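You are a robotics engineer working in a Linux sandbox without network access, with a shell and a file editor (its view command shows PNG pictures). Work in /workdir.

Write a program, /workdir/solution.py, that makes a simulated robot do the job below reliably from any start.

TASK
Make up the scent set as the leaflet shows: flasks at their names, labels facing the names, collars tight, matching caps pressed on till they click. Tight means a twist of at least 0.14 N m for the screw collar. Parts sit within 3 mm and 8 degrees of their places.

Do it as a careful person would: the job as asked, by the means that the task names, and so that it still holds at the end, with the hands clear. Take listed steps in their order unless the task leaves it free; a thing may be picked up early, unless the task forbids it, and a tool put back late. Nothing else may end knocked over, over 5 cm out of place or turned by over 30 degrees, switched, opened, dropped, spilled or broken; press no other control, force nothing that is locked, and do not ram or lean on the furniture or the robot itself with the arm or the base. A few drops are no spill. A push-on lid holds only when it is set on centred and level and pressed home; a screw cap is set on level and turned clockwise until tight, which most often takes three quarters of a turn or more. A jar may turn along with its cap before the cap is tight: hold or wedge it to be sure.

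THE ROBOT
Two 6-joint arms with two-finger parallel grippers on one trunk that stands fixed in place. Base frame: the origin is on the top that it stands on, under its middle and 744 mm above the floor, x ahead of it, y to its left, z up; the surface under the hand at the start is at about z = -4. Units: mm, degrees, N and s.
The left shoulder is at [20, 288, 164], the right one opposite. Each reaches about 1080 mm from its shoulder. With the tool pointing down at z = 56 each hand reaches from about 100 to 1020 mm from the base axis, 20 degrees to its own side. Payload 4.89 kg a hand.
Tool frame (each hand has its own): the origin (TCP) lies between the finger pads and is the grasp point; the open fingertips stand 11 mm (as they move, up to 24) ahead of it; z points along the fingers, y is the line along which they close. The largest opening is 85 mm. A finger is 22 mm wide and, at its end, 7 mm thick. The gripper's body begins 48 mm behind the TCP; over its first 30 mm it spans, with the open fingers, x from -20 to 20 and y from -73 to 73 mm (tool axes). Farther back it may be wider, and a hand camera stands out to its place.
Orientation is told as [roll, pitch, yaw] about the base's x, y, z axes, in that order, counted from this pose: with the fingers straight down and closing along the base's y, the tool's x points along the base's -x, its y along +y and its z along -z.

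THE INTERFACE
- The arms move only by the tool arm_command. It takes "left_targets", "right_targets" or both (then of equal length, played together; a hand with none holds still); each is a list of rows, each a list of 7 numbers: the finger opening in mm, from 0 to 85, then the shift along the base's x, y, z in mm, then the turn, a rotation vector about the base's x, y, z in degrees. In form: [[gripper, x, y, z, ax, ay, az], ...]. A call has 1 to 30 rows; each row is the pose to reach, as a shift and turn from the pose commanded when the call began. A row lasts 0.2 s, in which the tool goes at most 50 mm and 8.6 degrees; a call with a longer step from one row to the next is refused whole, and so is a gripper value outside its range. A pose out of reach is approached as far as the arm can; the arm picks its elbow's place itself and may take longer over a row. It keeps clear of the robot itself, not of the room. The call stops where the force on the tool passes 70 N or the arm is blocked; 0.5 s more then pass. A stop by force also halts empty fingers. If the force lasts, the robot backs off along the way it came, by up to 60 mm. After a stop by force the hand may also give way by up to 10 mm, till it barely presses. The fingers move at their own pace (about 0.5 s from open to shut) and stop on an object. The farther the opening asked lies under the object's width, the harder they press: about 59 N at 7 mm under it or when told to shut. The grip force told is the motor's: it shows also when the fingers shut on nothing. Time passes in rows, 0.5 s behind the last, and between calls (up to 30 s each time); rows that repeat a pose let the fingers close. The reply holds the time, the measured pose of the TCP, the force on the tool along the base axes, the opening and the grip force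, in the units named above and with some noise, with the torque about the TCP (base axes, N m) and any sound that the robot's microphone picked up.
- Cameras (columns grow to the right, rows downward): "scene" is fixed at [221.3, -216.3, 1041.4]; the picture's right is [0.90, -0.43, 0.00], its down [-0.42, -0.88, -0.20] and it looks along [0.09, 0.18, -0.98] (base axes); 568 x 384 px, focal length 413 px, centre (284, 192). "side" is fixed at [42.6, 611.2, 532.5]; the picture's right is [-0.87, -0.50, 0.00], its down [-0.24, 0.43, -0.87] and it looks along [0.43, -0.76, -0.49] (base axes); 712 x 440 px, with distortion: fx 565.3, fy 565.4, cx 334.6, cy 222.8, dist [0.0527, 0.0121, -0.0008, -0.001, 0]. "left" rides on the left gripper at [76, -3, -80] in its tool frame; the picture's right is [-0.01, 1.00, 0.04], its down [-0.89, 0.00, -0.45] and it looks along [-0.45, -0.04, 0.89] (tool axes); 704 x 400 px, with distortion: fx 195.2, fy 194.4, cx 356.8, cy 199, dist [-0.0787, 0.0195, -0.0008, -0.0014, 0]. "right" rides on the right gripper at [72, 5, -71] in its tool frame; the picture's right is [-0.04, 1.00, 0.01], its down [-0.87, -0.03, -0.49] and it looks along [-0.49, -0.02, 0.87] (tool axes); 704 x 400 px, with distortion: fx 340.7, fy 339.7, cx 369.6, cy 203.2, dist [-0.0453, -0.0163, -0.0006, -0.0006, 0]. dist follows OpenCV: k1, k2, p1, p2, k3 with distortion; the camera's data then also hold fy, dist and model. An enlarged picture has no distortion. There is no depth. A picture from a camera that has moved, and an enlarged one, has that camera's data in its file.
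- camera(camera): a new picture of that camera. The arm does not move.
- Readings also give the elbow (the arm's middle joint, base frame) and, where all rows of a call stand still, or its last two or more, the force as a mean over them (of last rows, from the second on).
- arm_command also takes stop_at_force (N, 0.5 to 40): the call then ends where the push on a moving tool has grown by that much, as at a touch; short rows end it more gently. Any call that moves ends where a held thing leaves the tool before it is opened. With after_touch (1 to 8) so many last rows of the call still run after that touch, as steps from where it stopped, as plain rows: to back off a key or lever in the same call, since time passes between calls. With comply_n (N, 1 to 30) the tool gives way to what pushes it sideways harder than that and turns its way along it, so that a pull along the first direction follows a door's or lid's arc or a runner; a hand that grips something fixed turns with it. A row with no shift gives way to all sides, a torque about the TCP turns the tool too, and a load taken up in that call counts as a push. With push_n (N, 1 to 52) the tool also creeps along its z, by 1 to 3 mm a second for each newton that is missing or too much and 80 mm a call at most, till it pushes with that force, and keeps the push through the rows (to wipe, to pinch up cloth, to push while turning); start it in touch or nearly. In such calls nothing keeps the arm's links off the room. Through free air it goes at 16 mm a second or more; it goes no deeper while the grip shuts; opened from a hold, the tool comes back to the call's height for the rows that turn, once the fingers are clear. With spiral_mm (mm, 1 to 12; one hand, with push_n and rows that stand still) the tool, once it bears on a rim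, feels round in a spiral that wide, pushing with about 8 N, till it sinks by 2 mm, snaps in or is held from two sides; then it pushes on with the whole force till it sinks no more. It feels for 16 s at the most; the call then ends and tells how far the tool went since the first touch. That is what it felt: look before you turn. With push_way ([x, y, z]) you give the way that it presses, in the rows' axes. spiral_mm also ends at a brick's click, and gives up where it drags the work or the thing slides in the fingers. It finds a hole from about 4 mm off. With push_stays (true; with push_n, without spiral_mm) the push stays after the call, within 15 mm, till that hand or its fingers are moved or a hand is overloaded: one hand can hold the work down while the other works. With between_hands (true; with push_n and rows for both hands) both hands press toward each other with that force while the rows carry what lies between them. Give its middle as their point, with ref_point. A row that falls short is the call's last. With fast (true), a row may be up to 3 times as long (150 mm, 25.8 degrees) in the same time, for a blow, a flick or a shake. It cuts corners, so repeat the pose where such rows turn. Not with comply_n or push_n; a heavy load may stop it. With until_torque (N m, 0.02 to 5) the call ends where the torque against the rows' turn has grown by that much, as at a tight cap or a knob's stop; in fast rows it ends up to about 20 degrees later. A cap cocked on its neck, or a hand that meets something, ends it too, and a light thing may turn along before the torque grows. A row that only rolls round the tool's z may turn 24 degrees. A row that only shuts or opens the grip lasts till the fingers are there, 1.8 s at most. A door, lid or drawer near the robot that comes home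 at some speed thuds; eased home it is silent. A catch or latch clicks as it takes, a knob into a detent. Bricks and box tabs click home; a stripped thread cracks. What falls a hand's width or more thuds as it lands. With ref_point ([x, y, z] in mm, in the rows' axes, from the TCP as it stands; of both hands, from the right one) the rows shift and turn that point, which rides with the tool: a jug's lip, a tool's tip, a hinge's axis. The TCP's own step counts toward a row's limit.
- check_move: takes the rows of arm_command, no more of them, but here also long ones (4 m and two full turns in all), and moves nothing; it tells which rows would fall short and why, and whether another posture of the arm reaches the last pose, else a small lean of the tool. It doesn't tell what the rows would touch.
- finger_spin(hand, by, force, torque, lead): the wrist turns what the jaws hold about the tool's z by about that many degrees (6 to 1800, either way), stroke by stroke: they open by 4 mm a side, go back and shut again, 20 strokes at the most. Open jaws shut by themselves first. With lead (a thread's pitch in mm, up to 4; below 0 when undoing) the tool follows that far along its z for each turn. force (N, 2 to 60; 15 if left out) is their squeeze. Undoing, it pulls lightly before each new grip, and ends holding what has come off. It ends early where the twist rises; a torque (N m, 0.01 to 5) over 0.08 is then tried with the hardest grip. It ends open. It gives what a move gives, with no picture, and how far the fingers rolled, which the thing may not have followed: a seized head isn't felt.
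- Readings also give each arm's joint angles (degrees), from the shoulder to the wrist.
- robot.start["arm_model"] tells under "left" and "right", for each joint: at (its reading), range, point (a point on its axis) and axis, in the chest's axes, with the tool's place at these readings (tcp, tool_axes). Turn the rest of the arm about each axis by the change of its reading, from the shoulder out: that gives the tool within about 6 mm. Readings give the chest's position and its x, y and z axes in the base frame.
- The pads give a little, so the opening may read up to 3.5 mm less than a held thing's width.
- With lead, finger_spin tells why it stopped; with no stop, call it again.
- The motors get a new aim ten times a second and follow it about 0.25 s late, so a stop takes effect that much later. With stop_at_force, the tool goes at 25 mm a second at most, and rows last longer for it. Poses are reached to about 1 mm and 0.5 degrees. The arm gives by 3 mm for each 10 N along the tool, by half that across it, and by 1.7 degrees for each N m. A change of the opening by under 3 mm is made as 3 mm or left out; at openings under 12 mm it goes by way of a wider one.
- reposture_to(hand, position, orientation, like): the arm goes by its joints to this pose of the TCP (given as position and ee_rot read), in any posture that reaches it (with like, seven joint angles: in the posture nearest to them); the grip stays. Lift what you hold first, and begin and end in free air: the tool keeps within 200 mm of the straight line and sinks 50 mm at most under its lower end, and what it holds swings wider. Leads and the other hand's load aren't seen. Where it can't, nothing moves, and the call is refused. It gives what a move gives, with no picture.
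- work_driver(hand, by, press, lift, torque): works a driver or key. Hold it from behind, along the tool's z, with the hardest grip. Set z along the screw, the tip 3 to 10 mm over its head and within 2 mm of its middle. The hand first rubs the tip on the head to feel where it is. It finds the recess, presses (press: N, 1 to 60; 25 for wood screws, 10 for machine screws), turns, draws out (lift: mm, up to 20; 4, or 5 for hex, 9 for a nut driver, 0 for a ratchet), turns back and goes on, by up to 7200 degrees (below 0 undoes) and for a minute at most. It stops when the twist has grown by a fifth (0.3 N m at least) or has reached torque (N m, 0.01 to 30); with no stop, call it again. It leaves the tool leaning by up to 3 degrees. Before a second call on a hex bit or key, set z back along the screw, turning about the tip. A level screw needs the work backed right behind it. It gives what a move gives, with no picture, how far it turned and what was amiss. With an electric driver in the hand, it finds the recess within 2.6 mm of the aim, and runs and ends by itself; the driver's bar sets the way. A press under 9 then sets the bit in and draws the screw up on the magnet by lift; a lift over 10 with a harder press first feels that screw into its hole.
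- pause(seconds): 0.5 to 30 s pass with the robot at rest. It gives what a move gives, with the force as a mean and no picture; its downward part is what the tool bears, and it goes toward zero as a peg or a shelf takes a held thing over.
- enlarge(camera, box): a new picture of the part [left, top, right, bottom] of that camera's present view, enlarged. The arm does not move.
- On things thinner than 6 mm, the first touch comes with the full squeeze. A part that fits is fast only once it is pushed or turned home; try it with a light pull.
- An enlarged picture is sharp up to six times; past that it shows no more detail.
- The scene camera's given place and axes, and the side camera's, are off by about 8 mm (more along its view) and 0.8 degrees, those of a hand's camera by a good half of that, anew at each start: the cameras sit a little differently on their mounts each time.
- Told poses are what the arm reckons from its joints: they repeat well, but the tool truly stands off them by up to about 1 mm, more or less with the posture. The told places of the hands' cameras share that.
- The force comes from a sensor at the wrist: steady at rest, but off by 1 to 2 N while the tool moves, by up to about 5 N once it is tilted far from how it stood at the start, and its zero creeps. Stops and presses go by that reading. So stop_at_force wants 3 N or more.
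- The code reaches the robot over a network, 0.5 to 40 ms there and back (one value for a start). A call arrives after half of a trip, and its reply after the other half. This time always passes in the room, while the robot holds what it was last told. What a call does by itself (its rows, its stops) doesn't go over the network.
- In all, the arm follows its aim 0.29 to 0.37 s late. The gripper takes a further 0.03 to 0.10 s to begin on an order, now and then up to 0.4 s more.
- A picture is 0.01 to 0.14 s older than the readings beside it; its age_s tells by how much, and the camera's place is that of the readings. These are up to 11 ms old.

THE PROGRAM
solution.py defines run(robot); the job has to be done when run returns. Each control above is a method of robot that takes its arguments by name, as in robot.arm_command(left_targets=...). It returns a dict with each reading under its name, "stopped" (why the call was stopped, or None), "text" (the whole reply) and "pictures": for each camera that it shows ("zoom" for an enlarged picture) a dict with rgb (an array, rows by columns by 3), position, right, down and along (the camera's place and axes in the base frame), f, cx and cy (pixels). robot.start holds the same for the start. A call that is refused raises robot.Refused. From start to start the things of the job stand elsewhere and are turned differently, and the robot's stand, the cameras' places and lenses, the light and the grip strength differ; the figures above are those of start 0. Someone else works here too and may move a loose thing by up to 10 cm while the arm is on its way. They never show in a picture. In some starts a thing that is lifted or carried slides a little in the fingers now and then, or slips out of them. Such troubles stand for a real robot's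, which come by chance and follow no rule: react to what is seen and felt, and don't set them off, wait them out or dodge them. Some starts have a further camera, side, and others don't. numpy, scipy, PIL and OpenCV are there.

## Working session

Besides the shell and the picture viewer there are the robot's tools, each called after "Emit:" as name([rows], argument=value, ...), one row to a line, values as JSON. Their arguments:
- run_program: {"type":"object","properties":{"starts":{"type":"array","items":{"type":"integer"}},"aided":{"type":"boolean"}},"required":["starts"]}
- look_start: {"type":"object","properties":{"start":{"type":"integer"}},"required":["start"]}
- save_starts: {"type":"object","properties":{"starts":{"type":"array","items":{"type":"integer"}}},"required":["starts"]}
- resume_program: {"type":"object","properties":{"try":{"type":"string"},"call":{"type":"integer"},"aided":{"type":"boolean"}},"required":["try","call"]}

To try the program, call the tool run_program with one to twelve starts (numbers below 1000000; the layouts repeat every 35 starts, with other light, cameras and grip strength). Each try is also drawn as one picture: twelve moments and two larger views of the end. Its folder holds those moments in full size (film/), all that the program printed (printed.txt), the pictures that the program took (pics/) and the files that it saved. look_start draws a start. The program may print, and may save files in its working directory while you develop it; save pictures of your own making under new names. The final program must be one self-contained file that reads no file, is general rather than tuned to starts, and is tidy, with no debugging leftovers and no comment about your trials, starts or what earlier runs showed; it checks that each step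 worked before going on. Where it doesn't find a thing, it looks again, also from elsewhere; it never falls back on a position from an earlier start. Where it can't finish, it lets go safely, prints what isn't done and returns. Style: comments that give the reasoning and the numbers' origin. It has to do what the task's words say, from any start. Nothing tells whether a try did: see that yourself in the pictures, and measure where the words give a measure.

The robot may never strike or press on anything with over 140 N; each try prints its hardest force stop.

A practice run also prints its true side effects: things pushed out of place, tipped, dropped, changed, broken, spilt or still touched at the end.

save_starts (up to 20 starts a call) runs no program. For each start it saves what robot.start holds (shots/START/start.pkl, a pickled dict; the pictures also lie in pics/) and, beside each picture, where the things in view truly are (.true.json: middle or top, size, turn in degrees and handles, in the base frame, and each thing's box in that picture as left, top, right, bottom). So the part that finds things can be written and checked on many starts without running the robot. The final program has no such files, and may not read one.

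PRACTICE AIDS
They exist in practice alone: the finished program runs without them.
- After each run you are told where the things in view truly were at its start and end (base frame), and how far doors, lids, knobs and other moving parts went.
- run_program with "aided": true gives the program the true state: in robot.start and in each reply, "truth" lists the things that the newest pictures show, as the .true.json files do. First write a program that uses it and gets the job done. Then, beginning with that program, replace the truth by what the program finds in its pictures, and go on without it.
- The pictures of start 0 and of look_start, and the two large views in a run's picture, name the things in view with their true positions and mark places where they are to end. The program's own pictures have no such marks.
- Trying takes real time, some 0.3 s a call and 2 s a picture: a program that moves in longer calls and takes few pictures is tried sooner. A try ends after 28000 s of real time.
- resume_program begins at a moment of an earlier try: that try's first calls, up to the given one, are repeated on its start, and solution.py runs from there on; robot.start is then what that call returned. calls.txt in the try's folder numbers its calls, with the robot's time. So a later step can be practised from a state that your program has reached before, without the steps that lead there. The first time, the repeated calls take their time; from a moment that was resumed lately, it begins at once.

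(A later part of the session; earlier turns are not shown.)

Emit:
run_program(starts=[2,6,10,14,17,22,28,31], aided=true)

```text
start 2: the program ran to its end; ended at 115 s after 106 calls; force stops 0; side effects: none; picture: runs/009_start2/film.png
truly, at the start (base frame, mm): rose flask middle [383.0, 398.0, 40.0], turned 17.0 degrees; spray pump middle [439.0, 347.0, 50.0], turned 103.0 degrees; violet flask middle [252.0, 354.0, 40.0], turned -66.0 degrees; spray pump middle [437.0, 300.0, 50.0], turned -106.0 degrees; lime flask middle [344.0, 252.0, 40.0], turned -57.0 degrees; spray pump middle [436.0, 253.0, 50.0], turned -92.0 degrees; amber flask middle [248.0, 449.0, 12.0], turned 177.0 degrees; spray pump middle [434.0, 206.0, 50.0], turned 110.0 degrees; screw collar middle [248.0, -113.0, 17.0], turned -92.0 degrees; pink flask cap middle [397.0, -191.0, 21.0], turned 171.0 degrees; screw collar middle [432.0, -99.0, 17.0], turned -159.0 degrees; purple flask cap middle [385.0, -43.0, 21.0], turned -148.0 degrees; screw collar middle [350.0, -153.0, 17.0], turned -24.0 degrees; green flask cap middle [391.0, -267.0, 21.0], turned 101.0 degrees; screw collar middle [312.0, -176.0, 17.0], turned -92.0 degrees; orange flask cap middle [228.0, -207.0, 21.0], turned -37.0 degrees
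truly, at the end (base frame, mm): rose flask middle [383.0, 398.0, 40.0], turned 17.0 degrees; spray pump middle [439.0, 347.0, 50.0], turned 103.0 degrees; violet flask middle [252.0, 354.0, 40.0], turned -66.0 degrees; spray pump middle [437.0, 300.0, 50.0], turned -106.0 degrees; lime flask middle [344.0, 252.0, 40.0], turned -57.0 degrees; spray pump middle [436.0, 253.0, 50.0], turned -92.0 degrees; amber flask middle [248.0, 449.0, 12.0], turned 177.0 degrees; spray pump middle [434.0, 206.0, 50.0], turned 110.0 degrees; screw collar middle [248.0, -113.0, 17.0], turned -92.0 degrees; pink flask cap middle [397.0, -191.0, 21.0], turned 171.0 degrees; screw collar middle [432.0, -99.0, 17.0], turned -159.0 degrees; purple flask cap middle [385.0, -43.0, 21.0], turned -148.0 degrees; screw collar middle [350.0, -153.0, 17.0], turned -24.0 degrees; green flask cap middle [391.0, -267.0, 21.0], turned 101.0 degrees; screw collar middle [312.0, -176.0, 17.0], turned -92.0 degrees; orange flask cap middle [228.0, -207.0, 21.0], turned -37.0 degrees

start 6: the program ran to its end; ended at 124 s after 121 calls; force stops 0; side effects: none; picture: runs/009_start6/film.png
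truly, at the start (base frame, mm): rose flask middle [336.0, 287.0, 42.0], turned -21.0 degrees; spray pump middle [428.0, 264.0, 53.0], turned 21.0 degrees; violet flask middle [209.0, 248.0, 42.0], turned -80.0 degrees; spray pump middle [425.0, 214.0, 53.0], turned -101.0 degrees; lime flask middle [325.0, 167.0, 42.0], turned -59.0 degrees; spray pump middle [421.0, 165.0, 53.0], turned -79.0 degrees; amber flask middle [260.0, 325.0, 42.0], turned -69.0 degrees; spray pump middle [393.0, 107.0, 49.0], turned 154.0 degrees; screw collar middle [210.0, -211.0, 18.0], turned -94.0 degrees; pink flask cap middle [335.0, -292.0, 22.0], turned -152.0 degrees; screw collar middle [195.0, -308.0, 18.0], turned 174.0 degrees; purple flask cap middle [257.0, -322.0, 22.0], turned 97.0 degrees; screw collar middle [319.0, -150.0, 18.0], turned 132.0 degrees; green flask cap middle [448.0, -134.0, 22.0], turned -26.0 degrees; screw collar middle [359.0, -324.0, 18.0], turned -1.0 degrees; orange flask cap middle [369.0, -206.0, 22.0], turned -55.0 degrees
truly, at the end (base frame, mm): rose flask middle [336.0, 287.0, 42.0], turned -21.0 degrees; spray pump middle [428.0, 264.0, 53.0], turned 21.0 degrees; violet flask middle [209.0, 248.0, 42.0], turned -80.0 degrees; spray pump middle [425.0, 214.0, 53.0], turned -101.0 degrees; lime flask middle [325.0, 167.0, 42.0], turned -59.0 degrees; spray pump middle [421.0, 165.0, 53.0], turned -79.0 degrees; amber flask middle [260.0, 325.0, 42.0], turned -69.0 degrees; spray pump middle [393.0, 107.0, 49.0], turned 154.0 degrees; screw collar middle [210.0, -211.0, 18.0], turned -94.0 degrees; pink flask cap middle [335.0, -292.0, 22.0], turned -152.0 degrees; screw collar middle [195.0, -308.0, 18.0], turned 174.0 degrees;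 purple flask cap middle [257.0, -322.0, 22.0], turned 97.0 degrees; screw collar middle [319.0, -150.0, 18.0], turned 132.0 degrees; green flask cap middle [448.0, -134.0, 22.0], turned -26.0 degrees; screw collar middle [359.0, -324.0, 18.0], turned -1.0 degrees; orange flask cap middle [369.0, -206.0, 22.0], turned -55.0 degrees

start 10: the program ran to its end; ended at 134 s after 128 calls; force stops 0; side effects: none; picture: runs/009_start10/film.png
truly, at the start (base frame, mm): rose flask middle [343.0, 240.0, 40.0], turned 131.0 degrees; spray pump middle [446.0, 217.0, 50.0], turned -74.0 degrees; violet flask middle [281.0, 88.0, 40.0], turned -108.0 degrees; spray pump middle [445.0, 144.0, 50.0], turned -176.0 degrees; lime flask middle [357.0, 90.0, 40.0], turned -53.0 degrees; spray pump middle [447.0, 98.0, 50.0], turned -88.0 degrees; amber flask middle [292.0, 172.0, 40.0], turned -73.0 degrees; spray pump middle [454.0, 25.0, 50.0], turned 125.0 degrees; screw collar middle [288.0, -272.0, 18.0], turned -88.0 degrees; pink flask cap middle [395.0, -245.0, 21.0], turned 144.0 degrees; screw collar middle [485.0, -216.0, 18.0], turned 63.0 degrees; purple flask cap middle [261.0, -359.0, 21.0], turned 148.0 degrees; screw collar middle [353.0, -270.0, 18.0], turned -88.0 degrees; green flask cap middle [456.0, -475.0, 11.0], turned 133.0 degrees; screw collar middle [447.0, -344.0, 18.0], turned 46.0 degrees; orange flask cap middle [364.0, -397.0, 21.0], turned 33.0 degrees
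truly, at the end (base frame, mm): rose flask middle [343.0, 240.0, 40.0], turned 131.0 degrees; spray pump middle [446.0, 217.0, 50.0], turned -74.0 degrees; violet flask middle [281.0, 88.0, 40.0], turned -108.0 degrees; spray pump middle [445.0, 144.0, 50.0], turned -176.0 degrees; lime flask middle [357.0, 90.0, 40.0], turned -53.0 degrees; spray pump middle [447.0, 98.0, 50.0], turned -88.0 degrees; amber flask middle [292.0, 172.0, 40.0], turned -73.0 degrees; spray pump middle [454.0, 25.0, 50.0], turned 125.0 degrees; screw collar middle [288.0, -272.0, 18.0], turned -88.0 degrees; pink flask cap middle [395.0, -245.0, 21.0], turned 144.0 degrees; screw collar middle [485.0, -216.0, 18.0], turned 63.0 degrees; purple flask cap middle [261.0, -359.0, 21.0], turned 148.0 degrees; screw collar middle [353.0, -270.0, 18.0], turned -88.0 degrees; green flask cap middle [456.0, -475.0, 11.0], turned 133.0 degrees; screw collar middle [447.0, -344.0, 18.0], turned 46.0 degrees; orange flask cap middle [364.0, -397.0, 21.0], turned 33.0 degrees

start 14: the program ran to its end; ended at 123 s after 121 calls; force stops 0; side effects: none; picture: runs/009_start14/film.png
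truly, at the start (base frame, mm): rose flask middle [403.0, 269.0, 43.0], turned -151.0 degrees; spray pump middle [477.0, 223.0, 54.0], turned 141.0 degrees; violet flask middle [291.0, 142.0, 43.0], turned -117.0 degrees; spray pump middle [472.0, 174.0, 54.0], turned 147.0 degrees; lime flask middle [371.0, 132.0, 43.0], turned -62.0 degrees; spray pump middle [466.0, 126.0, 54.0], turned 90.0 degrees; amber flask middle [230.0, 305.0, 33.0], turned 73.0 degrees; spray pump middle [460.0, 77.0, 54.0], turned 13.0 degrees; screw collar middle [241.0, -236.0, 20.0], turned -97.0 degrees; pink flask cap middle [375.0, -329.0, 24.0], turned 78.0 degrees; screw collar middle [471.0, -161.0, 20.0], turned -145.0 degrees; purple flask cap middle [400.0, -217.0, 24.0], turned 65.0 degrees; screw collar middle [308.0, -244.0, 20.0], turned -97.0 degrees; green flask cap middle [339.0, -459.0, 12.0], turned 13.0 degrees; screw collar middle [297.0, -346.0, 20.0], turned -158.0 degrees; orange flask cap middle [217.0, -334.0, 24.0], turned -110.0 degrees
truly, at the end (base frame, mm): rose flask middle [403.0, 269.0, 43.0], turned -151.0 degrees; spray pump middle [477.0, 223.0, 54.0], turned 141.0 degrees; violet flask middle [291.0, 142.0, 43.0], turned -117.0 degrees; spray pump middle [472.0, 174.0, 54.0], turned 147.0 degrees; lime flask middle [371.0, 132.0, 43.0], turned -62.0 degrees; spray pump middle [466.0, 126.0, 54.0], turned 90.0 degrees; amber flask middle [230.0, 305.0, 33.0], turned 73.0 degrees; spray pump middle [460.0, 77.0, 54.0], turned 13.0 degrees; screw collar middle [241.0, -236.0, 20.0], turned -97.0 degrees; pink flask cap middle [375.0, -329.0, 24.0], turned 78.0 degrees; screw collar middle [471.0, -161.0, 20.0], turned -145.0 degrees; purple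 flask cap middle [400.0, -217.0, 24.0], turned 65.0 degrees; screw collar middle [308.0, -244.0, 20.0], turned -97.0 degrees; green flask cap middle [339.0, -459.0, 12.0], turned 13.0 degrees; screw collar middle [297.0, -346.0, 20.0], turned -158.0 degrees; orange flask cap middle [217.0, -334.0, 24.0], turned -110.0 degrees

start 17: the program ran to its end; ended at 106 s after 107 calls; force stops 0; side effects: none; picture: runs/009_start17/film.png
truly, at the start (base frame, mm): rose flask middle [199.0, 108.0, 36.0], turned 174.0 degrees; spray pump middle [404.0, 109.0, 46.0], turned -116.0 degrees; violet flask middle [242.0, -13.0, 36.0], turned -103.0 degrees; spray pump middle [410.0, 60.0, 46.0], turned -83.0 degrees; lime flask middle [322.0, -4.0, 36.0], turned -48.0 degrees; spray pump middle [415.0, 12.0, 46.0], turned -1.0 degrees; amber flask middle [263.0, 118.0, 36.0], turned -85.0 degrees; spray pump middle [431.0, -64.0, 46.0], turned -129.0 degrees; screw collar middle [281.0, -391.0, 12.0], turned -83.0 degrees; pink flask cap middle [395.0, -429.0, 16.0], turned 97.0 degrees; screw collar middle [258.0, -502.0, 12.0], turned 171.0 degrees; purple flask cap middle [439.0, -360.0, 16.0], turned -158.0 degrees; screw collar middle [348.0, -383.0, 12.0], turned -83.0 degrees; green flask cap middle [408.0, -528.0, 16.0], turned -37.0 degrees; screw collar middle [356.0, -446.0, 12.0], turned -83.0 degrees; orange flask cap middle [388.0, -261.0, 16.0], turned -131.0 degrees
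truly, at the end (base frame, mm): rose flask middle [199.0, 108.0, 36.0], turned 174.0 degrees; spray pump middle [404.0, 109.0, 46.0], turned -116.0 degrees; violet flask middle [242.0, -13.0, 36.0], turned -103.0 degrees; spray pump middle [410.0, 60.0, 46.0], turned -83.0 degrees; lime flask middle [322.0, -4.0, 36.0], turned -48.0 degrees; spray pump middle [415.0, 12.0, 46.0], turned -1.0 degrees; amber flask middle [263.0, 118.0, 36.0], turned -85.0 degrees; spray pump middle [431.0, -64.0, 46.0], turned -129.0 degrees; screw collar middle [281.0, -391.0, 12.0], turned -83.0 degrees; pink flask cap middle [395.0, -429.0, 16.0], turned 97.0 degrees; screw collar middle [258.0, -502.0, 12.0], turned 171.0 degrees; purple flask cap middle [439.0, -360.0, 16.0], turned -158.0 degrees; screw collar middle [348.0, -383.0, 12.0], turned -83.0 degrees; green flask cap middle [408.0, -528.0, 16.0], turned -37.0 degrees; screw collar middle [356.0, -446.0, 12.0], turned -83.0 degrees; orange flask cap middle [388.0, -261.0, 16.0], turned -131.0 degrees

start 22: the program ran to its end; ended at 102 s after 97 calls; force stops 0; side effects: none; picture: runs/009_start22/film.png
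truly, at the start (base frame, mm): rose flask middle [299.0, 332.0, 35.0], turned -121.0 degrees; spray pump middle [415.0, 287.0, 45.0], turned -85.0 degrees; violet flask middle [220.0, 275.0, 35.0], turned 142.0 degrees; spray pump middle [419.0, 240.0, 45.0], turned -105.0 degrees; lime flask middle [331.0, 180.0, 35.0], turned -50.0 degrees; spray pump middle [423.0, 192.0, 45.0], turned -147.0 degrees; amber flask middle [173.0, 320.0, 24.0], turned 110.0 degrees; spray pump middle [427.0, 145.0, 45.0], turned -17.0 degrees; screw collar middle [278.0, -196.0, 12.0], turned -85.0 degrees; pink flask cap middle [431.0, -318.0, 16.0], turned -88.0 degrees; screw collar middle [225.0, -282.0, 1.0], turned -20.0 degrees; purple flask cap middle [373.0, -77.0, 16.0], turned -153.0 degrees; screw collar middle [345.0, -190.0, 12.0], turned -85.0 degrees; green flask cap middle [400.0, -391.0, 4.0], turned 2.0 degrees; screw collar middle [450.0, -165.0, 12.0], turned 141.0 degrees; orange flask cap middle [274.0, -305.0, 16.0], turned 176.0 degrees
truly, at the end (base frame, mm): rose flask middle [299.0, 332.0, 35.0], turned -121.0 degrees; spray pump middle [415.0, 287.0, 45.0], turned -85.0 degrees; violet flask middle [220.0, 275.0, 35.0], turned 142.0 degrees; spray pump middle [419.0, 240.0, 45.0], turned -105.0 degrees; lime flask middle [331.0, 180.0, 35.0], turned -50.0 degrees; spray pump middle [423.0, 192.0, 45.0], turned -147.0 degrees; amber flask middle [173.0, 320.0, 24.0], turned 110.0 degrees; spray pump middle [427.0, 145.0, 45.0], turned -17.0 degrees; screw collar middle [278.0, -196.0, 12.0], turned -85.0 degrees; pink flask cap middle [431.0, -318.0, 16.0], turned -88.0 degrees; screw collar middle [225.0, -282.0, 1.0], turned -20.0 degrees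; purple flask cap middle [373.0, -77.0, 16.0], turned -153.0 degrees; screw collar middle [345.0, -190.0, 12.0], turned -85.0 degrees; green flask cap middle [400.0, -391.0, 4.0], turned 2.0 degrees; screw collar middle [450.0, -165.0, 12.0], turned 141.0 degrees; orange flask cap middle [274.0, -305.0, 16.0], turned 176.0 degrees

start 28: the program ran to its end; ended at 129 s after 124 calls; force stops 0; side effects: none; picture: runs/009_start28/film.png
truly, at the start (base frame, mm): rose flask middle [357.0, 313.0, 44.0], turned 165.0 degrees; spray pump middle [476.0, 318.0, 54.0], turned -96.0 degrees; violet flask middle [290.0, 236.0, 44.0], turned -116.0 degrees; spray pump middle [470.0, 269.0, 54.0], turned 39.0 degrees; lime flask middle [370.0, 227.0, 44.0], turned -61.0 degrees; spray pump middle [465.0, 221.0, 54.0], turned 97.0 degrees; amber flask middle [180.0, 310.0, 15.0], turned 90.0 degrees; spray pump middle [459.0, 172.0, 54.0], turned 129.0 degrees; screw collar middle [243.0, -141.0, 20.0], turned -96.0 degrees; pink flask cap middle [270.0, -225.0, 24.0], turned 90.0 degrees; screw collar middle [468.0, -55.0, 20.0], turned -174.0 degrees; purple flask cap middle [256.0, -269.0, 24.0], turned -81.0 degrees; screw collar middle [310.0, -149.0, 20.0], turned -96.0 degrees; green flask cap middle [350.0, -114.0, 24.0], turned -132.0 degrees; screw collar middle [382.0, -298.0, 20.0], turned -176.0 degrees; orange flask cap middle [400.0, -202.0, 24.0], turned 93.0 degrees
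truly, at the end (base frame, mm): rose flask middle [357.0, 313.0, 44.0], turned 165.0 degrees; spray pump middle [476.0, 318.0, 54.0], turned -96.0 degrees; violet flask middle [290.0, 236.0, 44.0], turned -116.0 degrees; spray pump middle [470.0, 269.0, 54.0], turned 39.0 degrees; lime flask middle [370.0, 227.0, 44.0], turned -61.0 degrees; spray pump middle [465.0, 221.0, 54.0], turned 97.0 degrees; amber flask middle [180.0, 310.0, 15.0], turned 90.0 degrees; spray pump middle [459.0, 172.0, 54.0], turned 129.0 degrees; screw collar middle [243.0, -141.0, 20.0], turned -96.0 degrees; pink flask cap middle [270.0, -225.0, 24.0], turned 90.0 degrees; screw collar middle [468.0, -55.0, 20.0], turned -174.0 degrees; purple flask cap middle [256.0, -269.0, 24.0], turned -81.0 degrees; screw collar middle [310.0, -149.0, 20.0], turned -96.0 degrees; green flask cap middle [350.0, -114.0, 24.0], turned -132.0 degrees; screw collar middle [382.0, -298.0, 20.0], turned -176.0 degrees; orange flask cap middle [400.0, -202.0, 24.0], turned 93.0 degrees

start 31: the program ran to its end; ended at 5 s after 2 calls; force stops 1, the hardest at 104 N; side effects: none; picture: runs/009_start31/film.png
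truly, at the start (base frame, mm): rose flask middle [264.0, 503.0, 10.0], turned -173.0 degrees; spray pump middle [419.0, 419.0, 49.0], turned 47.0 degrees; violet flask middle [157.0, 379.0, 27.0], turned -69.0 degrees; spray pump middle [423.0, 371.0, 49.0], turned -85.0 degrees; lime flask middle [334.0, 310.0, 38.0], turned -50.0 degrees; spray pump middle [427.0, 323.0, 49.0], turned 129.0 degrees; amber flask middle [214.0, 407.0, 38.0], turned 22.0 degrees; spray pump middle [430.0, 275.0, 49.0], turned -85.0 degrees; screw collar middle [280.0, -71.0, 15.0], turned -85.0 degrees; pink flask cap middle [442.0, -164.0, 19.0], turned 106.0 degrees; screw collar middle [433.0, 78.0, 15.0], turned 85.0 degrees; purple flask cap middle [278.0, -168.0, 19.0], turned 103.0 degrees; screw collar middle [347.0, -65.0, 15.0], turned -85.0 degrees; green flask cap middle [424.0, -105.0, 19.0], turned -174.0 degrees; screw collar middle [352.0, -128.0, 15.0], turned -85.0 degrees; orange flask cap middle [391.0, 54.0, 19.0], turned -121.0 degrees
truly, at the end (base frame, mm): rose flask middle [264.0, 503.0, 10.0], turned -173.0 degrees; spray pump middle [419.0, 419.0, 49.0], turned 47.0 degrees; violet flask middle [157.0, 379.0, 27.0], turned -69.0 degrees; spray pump middle [423.0, 371.0, 49.0], turned -85.0 degrees; lime flask middle [334.0, 310.0, 38.0], turned -50.0 degrees; spray pump middle [427.0, 323.0, 49.0], turned 129.0 degrees; amber flask middle [214.0, 407.0, 38.0], turned 22.0 degrees; spray pump middle [430.0, 275.0, 49.0], turned -85.0 degrees; screw collar middle [280.0, -71.0, 15.0], turned -85.0 degrees; pink flask cap middle [442.0, -164.0, 19.0], turned 106.0 degrees; screw collar middle [433.0, 78.0, 15.0], turned 85.0 degrees; purple flask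 cap middle [278.0, -168.0, 19.0], turned 103.0 degrees; screw collar middle [347.0, -65.0, 15.0], turned -85.0 degrees; green flask cap middle [424.0, -105.0, 19.0], turned -174.0 degrees; screw collar middle [352.0, -128.0, 15.0], turned -85.0 degrees; orange flask cap middle [391.0, 54.0, 19.0], turned -121.0 degrees
```

```bash
cd /workdir; for d in $(ls -d runs/* | tail -8); do echo $d; cat $d/log.txt | tr -s ' '| cut -c1-200; done
```

```text
runs/009_start10
 calibrate right 6 [308.6 -96.3 32.1] h2.0 t0.0 s 0.9468 miss 0.11 [-1.98 1.87 2.59] [-0.32 0.04 -0.34]
white [1. 1.01 0.98] 31.7
 match_tray 26 [ 305. -102.4 35.2] h1.9 t0.5 0.7
 calibrate left 6 [308.6 -96. 31.5] h2.0 t0.0 s 0.9484 miss 0.10 [6.13 3.02 1.69] [-0.14 0.09 -0.12]
white [1.01 1.01 0.98] 98.0
runs/009_start14
 calibrate right 6 [290.8 -54.9 34.6] h-7.1 t0.0 s 1.0033 miss 0.12 [ 5.54 2.76 -8.79] [-0.13 0.06 0.16]
white [1.01 1.05 0.95] 30.6
 calibrate left 6 [290.3 -54.3 34.9] h-6.8 t0.0 s 1.0033 miss 0.17 [3.91 0.49 9.16] [-0.27 0.14 -0.13]
white [0.99 1.05 0.96] 95.2
runs/009_start17
 calibrate right 6 [ 288.4 -204.1 26.3] h6.5 t0.0 s 0.9999 miss 0.14 [ 2.82 2.51 -2.1 ] [-0.29 0.07 0.15]
white [1.03 0.98 0.99] 29.8
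 calibrate left 6 [ 286.7 -203.7 26.5] h6.7 t0.0 s 1.0004 miss 0.10 [-3.06 -2.23 1.42] [ 0.04 0.04 -0.44]
white [0.99 0.99 1.02] 84.3
runs/009_start2
 match_tray 0 [282. 66. 19.4] h-1.9 t0.3 0.78
 calibrate right 6 [281.2 65.3 30.8] h-2.1 t0.0 s 0.9672 miss 0.08 [ 0.86 -1.59 -2.17] [-0.25 0.06 0.23]
white [1.05 1. 0.95] 31.3
 calibrate left 6 [281.5 65.5 31. ] h-2.2 t0.0 s 0.9688 miss 0.14 [-1.66 -2.56 -3.99] [ 0.06 -0.02 0.04]
white [1.05 1. 0.95] 80.7
runs/009_start22
 calibrate right 6 [291.4 -13.1 25.6] h4.7 t0.0 s 0.9732 miss 0.10 [ 1.51 -2.25 0.47] [ 0.21 -0.19 0.09]
white [0.96 1. 1.04] 31.4
 calibrate left 6 [292.1 -12.2 25.7] h4.9 t0.0 s 0.9743 miss 0.10 [6.4 3.56 2.67] [-0.62 0.02 -0.3 ]
white [0.98 1.02 1. ] 87.6
runs/009_start28
 calibrate right 6 [290.5 39.2 35.1] h-6.5 t0.0 s 0.9979 miss 0.10 [ 1.37 -2.59 2.86] [-0.43 0.16 -0.01]
white [1.04 0.99 0.97] 31.4
 calibrate left 6 [290.8 39.5 35.2] h-6.6 t0.0 s 1.0022 miss 0.12 [ 2.12 -2.67 2.03] [-0.03 -0.1 0.18]
white [1.04 0.99 0.96] 97.1
runs/009_start31
Traceback (most recent call last):
 File "solution.py", line 716, in run
 for a in sorted((B.left,B.right),key=lambda a:-a.mirror*a.position[1]):B.park(a)
 ~~~~~~^^^
 File "solution.py", line 608, in park
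 arm.move(*arm.route(pose([370, y, max(z, 200)], tool_axes(0)), 160), rest)
 ~~~~~~~~^^^^^^^^^^^^^^^^^^^^^^^^^^^^^^^^^^^^^^^^^^^^^^^^^^^^^^^^^^^^^^^^^^
 File "solution.py", line 465, in move
 raise Failed(f"the {self.side} arm {reply['stopped']}")
<run_path>.Failed: the right arm stopped in row 10 (right hand): the force on the tool passed its limit at 104 N (the readings are from after the stop); the commanded pose is now the measured one

runs/009_start6
 calibrate right 6 [252.1 -25.6 34.2] h-4.4 t0.0 s 1.0099 miss 0.12 [-0.24 3.16 -2.94] [ 0.41 -0.68 0.3 ]
white [1.02 0.97 1.01] 30.5
 calibrate left 6 [253.3 -26.3 33. ] h-4.4 t0.0 s 1.0157 miss 0.14 [-3.02 7.43 -7.35] [ 0.2 -0.16 0.29]
white [1.04 0.97 0.99] 95.4
```

```bash
cd /workdir && ls -la . src dev runs && cat src/a_head.py src/b_view.py
```

```text
.:
total 68
drwxr-xr-x  8 agent agent  4096 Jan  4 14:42 .
drwxr-xr-x 22 root  root   4096 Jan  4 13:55 ..
drwxr-xr-x  2 agent agent  4096 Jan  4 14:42 dev
drwxr-xr-x  2 agent agent  4096 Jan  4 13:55 pics
drwxr-xr-x 16 agent agent  4096 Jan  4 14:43 runs
drwxr-xr-x 37 agent agent  4096 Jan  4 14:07 shots
-rw-r--r--  1 agent agent 32540 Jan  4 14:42 solution.py
drwxr-xr-x  2 agent agent  4096 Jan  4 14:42 src
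drwxr-xr-x  3 agent agent  4096 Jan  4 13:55 start0

dev:
total 6180
drwxr-xr-x 2 agent agent    4096 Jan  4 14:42 .
drwxr-xr-x 8 agent agent    4096 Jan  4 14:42 ..
-rw-r--r-- 1 agent agent    2787 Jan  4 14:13 c1.py
-rw-r--r-- 1 agent agent    2682 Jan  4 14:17 c2.py
-rw-r--r-- 1 agent agent    2115 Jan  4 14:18 c3.py
-rw-r--r-- 1 agent agent     688 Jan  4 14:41 c4.py
-rw-r--r-- 1 agent agent     440 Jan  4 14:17 cal0_left.pkl
-rw-r--r-- 1 agent agent     440 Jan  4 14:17 cal0_right.pkl
-rw-r--r-- 1 agent agent    1342 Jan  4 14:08 e1.py
-rw-r--r-- 1 agent agent    1645 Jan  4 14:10 e2.py
-rw-r--r-- 1 agent agent    1707 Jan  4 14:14 e3.py
-rw-r--r-- 1 agent agent    3434 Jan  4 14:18 e4.py
-rw-r--r-- 1 agent agent    1494 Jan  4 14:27 e5.py
-rw-r--r-- 1 agent agent    1258 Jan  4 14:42 e6.py
-rw-r--r-- 1 agent agent    2132 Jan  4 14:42 hooks.py
-rw-r--r-- 1 agent agent     176 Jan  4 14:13 k_left.npy
-rw-r--r-- 1 agent agent     176 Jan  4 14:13 k_right.npy
-rw-r--r-- 1 agent agent    3423 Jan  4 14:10 lib0.py
-rw-r--r-- 1 agent agent  771450 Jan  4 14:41 m1.png
-rw-r--r-- 1 agent agent 1414427 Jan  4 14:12 m2.png
-rw-r--r-- 1 agent agent 4043508 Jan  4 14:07 m3.png
-rw-r--r-- 1 agent agent     744 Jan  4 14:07 mont.py
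-rw-r--r-- 1 agent agent    1917 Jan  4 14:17 off.py
-rw-r--r-- 1 agent agent    1245 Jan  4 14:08 t2.py
-rw-r--r-- 1 agent agent     629 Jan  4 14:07 tr.py

runs:
total 64
drwxr-xr-x 16 agent agent 4096 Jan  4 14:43 .
drwxr-xr-x  8 agent agent 4096 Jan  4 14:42 ..
drwxr-xr-x  4 agent agent 4096 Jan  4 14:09 003_start0
drwxr-xr-x  4 agent agent 4096 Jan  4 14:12 004_start0
drwxr-xr-x  4 agent agent 4096 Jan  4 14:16 005_start0
drwxr-xr-x  4 agent agent 4096 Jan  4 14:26 006_start0
drwxr-xr-x  3 agent agent 4096 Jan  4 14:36 007_start0
drwxr-xr-x  4 agent agent 4096 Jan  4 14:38 008_start0
drwxr-xr-x  4 agent agent 4096 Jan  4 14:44 009_start10
drwxr-xr-x  4 agent agent 4096 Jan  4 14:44 009_start14
drwxr-xr-x  4 agent agent 4096 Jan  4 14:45 009_start17
drwxr-xr-x  4 agent agent 4096 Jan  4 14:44 009_start2
drwxr-xr-x  4 agent agent 4096 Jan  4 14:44 009_start22
drwxr-xr-x  4 agent agent 4096 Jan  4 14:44 009_start28
drwxr-xr-x  4 agent agent 4096 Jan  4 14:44 009_start31
drwxr-xr-x  4 agent agent 4096 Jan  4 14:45 009_start6

src:
total 48
drwxr-xr-x 2 agent agent  4096 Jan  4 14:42 .
drwxr-xr-x 8 agent agent  4096 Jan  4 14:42 ..
-rw-r--r-- 1 agent agent  2229 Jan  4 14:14 a_head.py
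-rw-r--r-- 1 agent agent 12433 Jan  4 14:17 b_view.py
-rw-r--r-- 1 agent agent  6841 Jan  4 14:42 c_arm.py
-rw-r--r-- 1 agent agent  2052 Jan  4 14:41 d_parts.py
-rw-r--r-- 1 agent agent  5595 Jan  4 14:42 e_tray.py
"""Make up the scent set: flasks into the tray, then pumps, collars and caps.

Units are mm, degrees and N. A pose is a 4 x 4 matrix in the base frame.
"""
import itertools

import cv2
import numpy as np
from scipy import ndimage
from scipy.optimize import least_squares
from scipy.spatial import ConvexHull
from scipy.spatial.transform import Rotation


class Failed(Exception):
    """A step did not work; the message says what was seen or felt."""


# ---------------------------------------------------------------- geometry

UP = np.array([0.0, 0.0, 1.0])
TOOL_DOWN = np.diag([-1.0, 1.0, -1.0])  # the tool's axes at roll, pitch, yaw = 0


def turn(vector):
    return Rotation.from_rotvec(np.array(vector, float), degrees=True).as_matrix()


def turn_vector(axes):
    return Rotation.from_matrix(axes).as_rotvec(degrees=True)


def pose(position=(0, 0, 0), axes=np.eye(3)):
    matrix = np.eye(4)
    matrix[:3, :3] = axes
    matrix[:3, 3] = position
    return matrix


def shifted(frame, shift):
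    return pose(frame[:3, 3] + shift, frame[:3, :3])


def inverse(frame):
    return np.linalg.inv(frame)


def apply(frame, points):
    return np.asarray(points, float) @ frame[:3, :3].T + frame[:3, 3]


def length(vector):
    return np.linalg.norm(vector, axis=-1)


def unit(vector):
    return vector / np.maximum(length(vector), 1e-9)[..., None]


def level(heading):
    """The level unit vector with this heading."""
    return turn(UP * heading)[:, 0]


def heading_of(vector):
    return np.degrees(np.arctan2(vector[1], vector[0]))


def wrap(angle, period=360):
    return (angle + period / 2) % period - period / 2


def swing(start, end):
    """The rotation vector of the shortest turn between two unit vectors."""
    normal = np.cross(start, end)
    return unit(normal) * np.degrees(np.arctan2(length(normal), start @ end))


def tool_axes(yaw, lean=(0, 0, 0)):
    """Fingers down, turned by yaw, then leant by a level rotation vector."""
    return turn(lean) @ turn(UP * yaw) @ TOOL_DOWN


def yaw_and_lean(frame):
    lean = swing(-UP, frame[:3, 2])
    return heading_of(-turn(lean).T @ frame[:3, 0]), lean


def box_corners(x, y, z):
    return np.array(list(itertools.product(x, y, z)), float)


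# ---------------------------------------------------------------- shapes

def ring(radius, z, corners=32):
    angles = np.arange(corners) * 2 * np.pi / corners
    return np.column_stack([radius * np.cos(angles), radius * np.sin(angles), [z] * corners])


def rectangle(x, y, z):
    return np.array([(x[0], y[0], z), (x[1], y[0], z), (x[1], y[1], z), (x[0], y[1], z)], float)


def lathed(*profile):
    """The points of a convex solid of revolution, from (radius, z) pairs."""
    return np.vstack([ring(radius, z) for radius, z in profile])


def hidden_by(faces, points, eye):
    """Which points a convex solid, given by its faces' equations, hides from the eye."""
    start = points @ faces[:, :3].T + faces[:, 3]
    rate = (eye - points) @ faces[:, :3].T + 1e-9
    crossing = -start / rate
    enter = np.where(rate < 0, crossing, 0).max(1)
    leave = np.where(rate > 0, crossing, 1).min(1)
    return np.maximum(enter, 0) < leave


class Shape:
    """Convex pieces, and flat loops (anticlockwise from outside) that are drawn on them."""

    def __init__(self, pieces, loops=(), scale=1.0, spacing=1.5):
        self.pieces = [np.array(piece, float) * scale for piece in pieces]
        self.points = np.vstack(self.pieces)
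        self.faces, edges = [], []
        for piece in self.pieces:
            hull = ConvexHull(piece)
            self.faces.append(np.unique(hull.equations.round(4), axis=0))
            normals = hull.equations[:, :3]
            for face, corner in np.ndindex(hull.neighbors.shape):
                other = hull.neighbors[face, corner]
                if face < other and normals[face] @ normals[other] < 0.999:
                    ends = piece[np.delete(hull.simplices[face], corner)]
                    edges.append((*ends, normals[face], normals[other]))
        for loop in loops:
            normal = unit(np.cross(loop[1] - loop[0], loop[2] - loop[1]))
            edges += [(a * scale, b * scale, normal, normal)
                      for a, b in zip(loop, np.roll(loop, -1, axis=0))]
        samples = []
        for a, b, left, right in edges:
            count = max(round(length(b - a) / spacing), 1)
            samples += [(a + (b - a) * (i + 0.5) / count, unit(b - a), left, right)
                        for i in range(count)]
        self.samples = np.array(samples)

    def hides(self, points, eye, margin=0.0):
        return np.any([hidden_by(faces - [0, 0, 0, margin], points, eye)
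                       for faces in self.faces], axis=0)

    def outline(self, eye):
        """Points and tangents of the silhouette, creases and loops that the eye sees."""
        points, tangents, left, right = self.samples.transpose(1, 0, 2)
        sight = unit(eye - points)
        facing = [(normal * sight).sum(1) for normal in (left, right)]
        bend = (left * right).sum(1)
        drawn = ((bend < 0.5) | (bend > 0.999)) & (np.minimum(*facing) > 0.15)
        keep = np.flatnonzero((facing[0] * facing[1] < 0) | drawn)
        keep = keep[~self.hides(points[keep], eye, margin=-0.1)]
        return points[keep], tangents[keep]


def tip_ahead(opening):
    """How far the fingertips stand ahead of the TCP: they swing out from 11 to 24 mm."""
    return np.interp(opening, [0, 27, 40, 60, 85], [24.3, 23.0, 21.6, 18.2, 11.0])


def finger_pieces(opening):
    """Pads, finger backs and knuckles of both fingers, in the tool's frame."""
    inner, tip = opening / 2, tip_ahead(opening)
    pad = box_corners([-11, 11], [inner, inner + 7], [tip - 38, tip])
    back = np.vstack([box_corners([-9, 9], [inner, inner + 8], [tip - 2]),
                      box_corners([-9, 9], [inner, inner + 15], [tip - 36])])
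    knuckle = np.vstack([box_corners([-14, 14], [inner, inner + 31], [tip - 56, tip - 40]),
                         box_corners([-20, 20], [0, 38 + inner * 0.8], [-75, -50])])
    return [piece * [1, side, 1] for piece in (pad, back, knuckle) for side in (1, -1)]


# ---------------------------------------------------------------- pictures

def camera_pose(picture):
    axes = np.column_stack([picture["right"], picture["down"], picture["along"]])
    return pose(picture["position"], Rotation.from_matrix(axes).as_matrix())


class View:
    """An undistorted picture from a hand's camera."""

    def __init__(self, picture, arm):
        self.arm, self.told = arm, camera_pose(picture)
        self.tool = self.told @ inverse(arm.mount)
        self.fingers = Shape(finger_pieces(arm.width), spacing=100)
        self.f, self.centre = picture["f"], np.array([picture["cx"], picture["cy"]]) - 0.5
        self.rgb = cv2.GaussianBlur(picture["rgb"].astype(np.float32), (0, 0), 0.8)
        self.size = np.array(self.rgb.shape[1::-1])

    @property
    def camera(self):
        return self.told @ self.arm.camera_error

    @property
    def eye(self):
        return self.camera[:3, 3]

    def project(self, points):
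        seen = apply(inverse(self.camera), points)
        return seen[..., :2] / np.maximum(seen[..., 2:], 1) * self.f + self.centre

    def pixels_per_mm(self, points):
        return self.f / np.maximum((points - self.eye) @ self.camera[:3, 2], 1)

    def on_plane(self, pixel, point, normal=UP):
        ray = self.camera[:3, :3] @ [*((pixel - self.centre) / self.f), 1]
        return self.eye + ray * ((point - self.eye) @ normal) / (ray @ normal)

    def sees(self, points):
        pixels = self.project(points)
        inside = ((pixels > 3) & (pixels < self.size - 4)).all(1)
        to_tool = inverse(self.tool)
        return inside & ~self.fingers.hides(apply(to_tool, points), apply(to_tool, self.eye), 0.7)

    def sample(self, image, pixels):
        maps = np.array(pixels, np.float32).reshape(len(pixels), -1, 2)
        values = cv2.remap(image, maps, None, cv2.INTER_LINEAR, borderMode=cv2.BORDER_REPLICATE)
        return values.reshape(pixels.shape[:-1] + image.shape[2:])

    def colours_at(self, points):
        return self.sample(self.rgb, self.project(points)) / self.arm.white

    def silhouette(self, shape, frame, zoom=1.0, corner=(0, 0), size=None):
        mask = np.zeros((self.size if size is None else size)[::-1], np.uint8)
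        for piece in shape.pieces:
            pixels = (self.project(apply(frame, piece)) + 0.5) * zoom - 0.5 - corner
            hull = cv2.convexHull(np.round(np.clip(pixels, -9999, 9999) * 16).astype(np.int32))
            cv2.fillConvexPoly(mask, hull, 1, shift=4)
        return mask

    def edges(self, shape, frame, reach):
        """Look across the shape's outline, by reach to each side, for steps in colour."""
        local, tangents = shape.outline(apply(inverse(frame), self.eye))
        seen = self.sees(apply(frame, local))
        local, tangents = local[seen], tangents[seen]
        if len(local) < 8:
            return None
        points = apply(frame, local)
        pixels, density = self.project(points), self.pixels_per_mm(points)
        along = unit(self.project(apply(frame, local + 0.1 * tangents)) - pixels)
        across = along[:, ::-1] * [1, -1]
        half = int(reach * density.max()) + 3
        offsets = np.arange(-half - 1, half + 2)
        line = pixels[:, None] + offsets[:, None] * across[:, None]
        colours = np.mean([self.sample(self.rgb, line + (side * density[:, None] * along)[:, None])
                           for side in (-0.5, 0, 0.5)], axis=0)
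        # The plain step places an edge without bias; as a share of the brightness, it
        # rates edges in shade and in light alike.
        change = colours[:, 2:] - colours[:, :-2]
        step = length(change)
        contrast = length(change / (colours[:, 1:-1] + 20))[:, 1:-1]
        before, at, after = step[:, :-2], step[:, 1:-1], step[:, 2:]
        peaks = (at >= before) & (at > after) & (contrast > 0.035)
        place = offsets[2:-2] + (before - after) / np.minimum(2 * (before - 2 * at + after), -1e-6)
        away = place / (reach * density[:, None] + 1)
        worth = np.where(peaks, np.sqrt(contrast) * np.exp(-np.minimum(away ** 2, 50)), 0)
        best = np.arange(len(local)), worth.argmax(1)
        strength = np.where(peaks[best], np.minimum(contrast[best] / 0.12, 1), 0)
        found = pixels + across * np.where(peaks[best], place[best], 0)[:, None]
        return Edges(self, local, found, across / density[:, None], strength)


class Edges:
    """Where one view shows the edges that belong to points of a shape."""

    def __init__(self, view, points, pixels, mm_across, strength):
        self.view, self.points, self.pixels = view, points, pixels
        self.mm_across, self.strength = mm_across, strength

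    def misses(self, frame):
        pixels = self.view.project(apply(frame, self.points))
        return ((pixels - self.pixels) * self.mm_across).sum(1)


def varied(frame, change, about=np.eye(3)):
    """The frame after a shift, a turn and a growth (percent), along the axes 'about'."""
    axes = turn(about @ change[3:6]) @ frame[:3, :3] * (1 + change[6] / 100)
    return pose(frame[:3, 3] + about @ change[:3], axes)


def fit(views, shape, frame, spread, reaches=(3, 2, 1.2, 0.7, 0.5), about=np.eye(3)):
    """Move the shape till its outline lies on the views' edges.

    spread tells how far the first guess may be off in each entry of varied(); 0 is fixed.
    Gives the frame and the share of the outline that has an edge under it.
    """
    basis = np.diag(np.array(spread, float))[:, np.flatnonzero(spread)]
    state = np.zeros(basis.shape[1])

    def at(state):
        return varied(frame, basis @ state, about)

    for reach in reaches:
        found = [edges for view in views if (edges := view.edges(shape, at(state), reach))]
        if not found:
            return frame, 0.0

        def misses(state):
            moved = at(state)
            return np.concatenate([edges.misses(moved) for edges in found])

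        strength = np.concatenate([edges.strength for edges in found])
        state = solve(misses, state, strength, reach / 3)
    return at(state), float(np.mean(strength * (np.abs(misses(state)) < reaches[-1] * 0.8)))


def solve(misses, state, strength, tolerance):
    """Gauss-Newton with Cauchy weights; the state has a unit prior about zero."""
    for _ in range(4):
        miss = misses(state)
        slopes = np.column_stack([(misses(state + step) - miss) * 100
                                  for step in np.eye(len(state)) / 100])
        weighted = slopes.T * strength / (1 + (miss / tolerance) ** 2)
        state = state - np.linalg.solve(weighted @ slopes + 0.2 * np.eye(len(state)),
                                        weighted @ miss + 0.2 * state)
    return state


def slide(view, shape, frames, evidence, reach, normal=UP, grain=1.0):
    """Slide each frame in a plane to where its silhouette best covers the evidence.

    evidence is a picture from 0 to 1. Gives (score, frame) pairs, best first; the score is
    the mean evidence inside the silhouette less that in a band round it, as far as seen.
    """
    middle = shape.points.mean(0)
    zoom = 1 / (grain * view.pixels_per_mm(apply(frames[0], middle)))
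    clear = 1 - view.silhouette(view.fingers, view.tool)
    layers = [cv2.resize(np.float32(layer), None, fx=zoom, fy=zoom, interpolation=cv2.INTER_AREA)
              for layer in (evidence * clear, clear)]
    play, results = int(reach / grain), []
    for frame in frames:
        pixels = np.clip(view.project(apply(frame, shape.points)), -view.size, 2 * view.size)
        corner = (pixels.min(0) * zoom).astype(int) - 6
        size = (pixels.max(0) * zoom).astype(int) + 7 - corner
        inside = np.float32(view.silhouette(shape, frame, zoom, corner, size))
        band = cv2.dilate(inside, np.ones((9, 9))) - inside
        cut = np.column_stack([np.eye(2), play - corner])
        windows = [cv2.warpAffine(layer, cut, tuple(size + 2 * play)) for layer in layers]
        means = []
        for area in (inside, band):
            total, seen = (cv2.matchTemplate(window, area, cv2.TM_CCORR) for window in windows)
            means.append(total / np.maximum(seen, area.sum() / 2 + 1))
        _, score, _, best = cv2.minMaxLoc(means[0] - 0.7 * means[1])
        old = apply(frame, middle)
        new = view.on_plane(view.project(old) + (np.array(best) - play) / zoom, old, normal)
        results.append((score, shifted(frame, new - old)))
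    return sorted(results, key=lambda result: -result[0])
```

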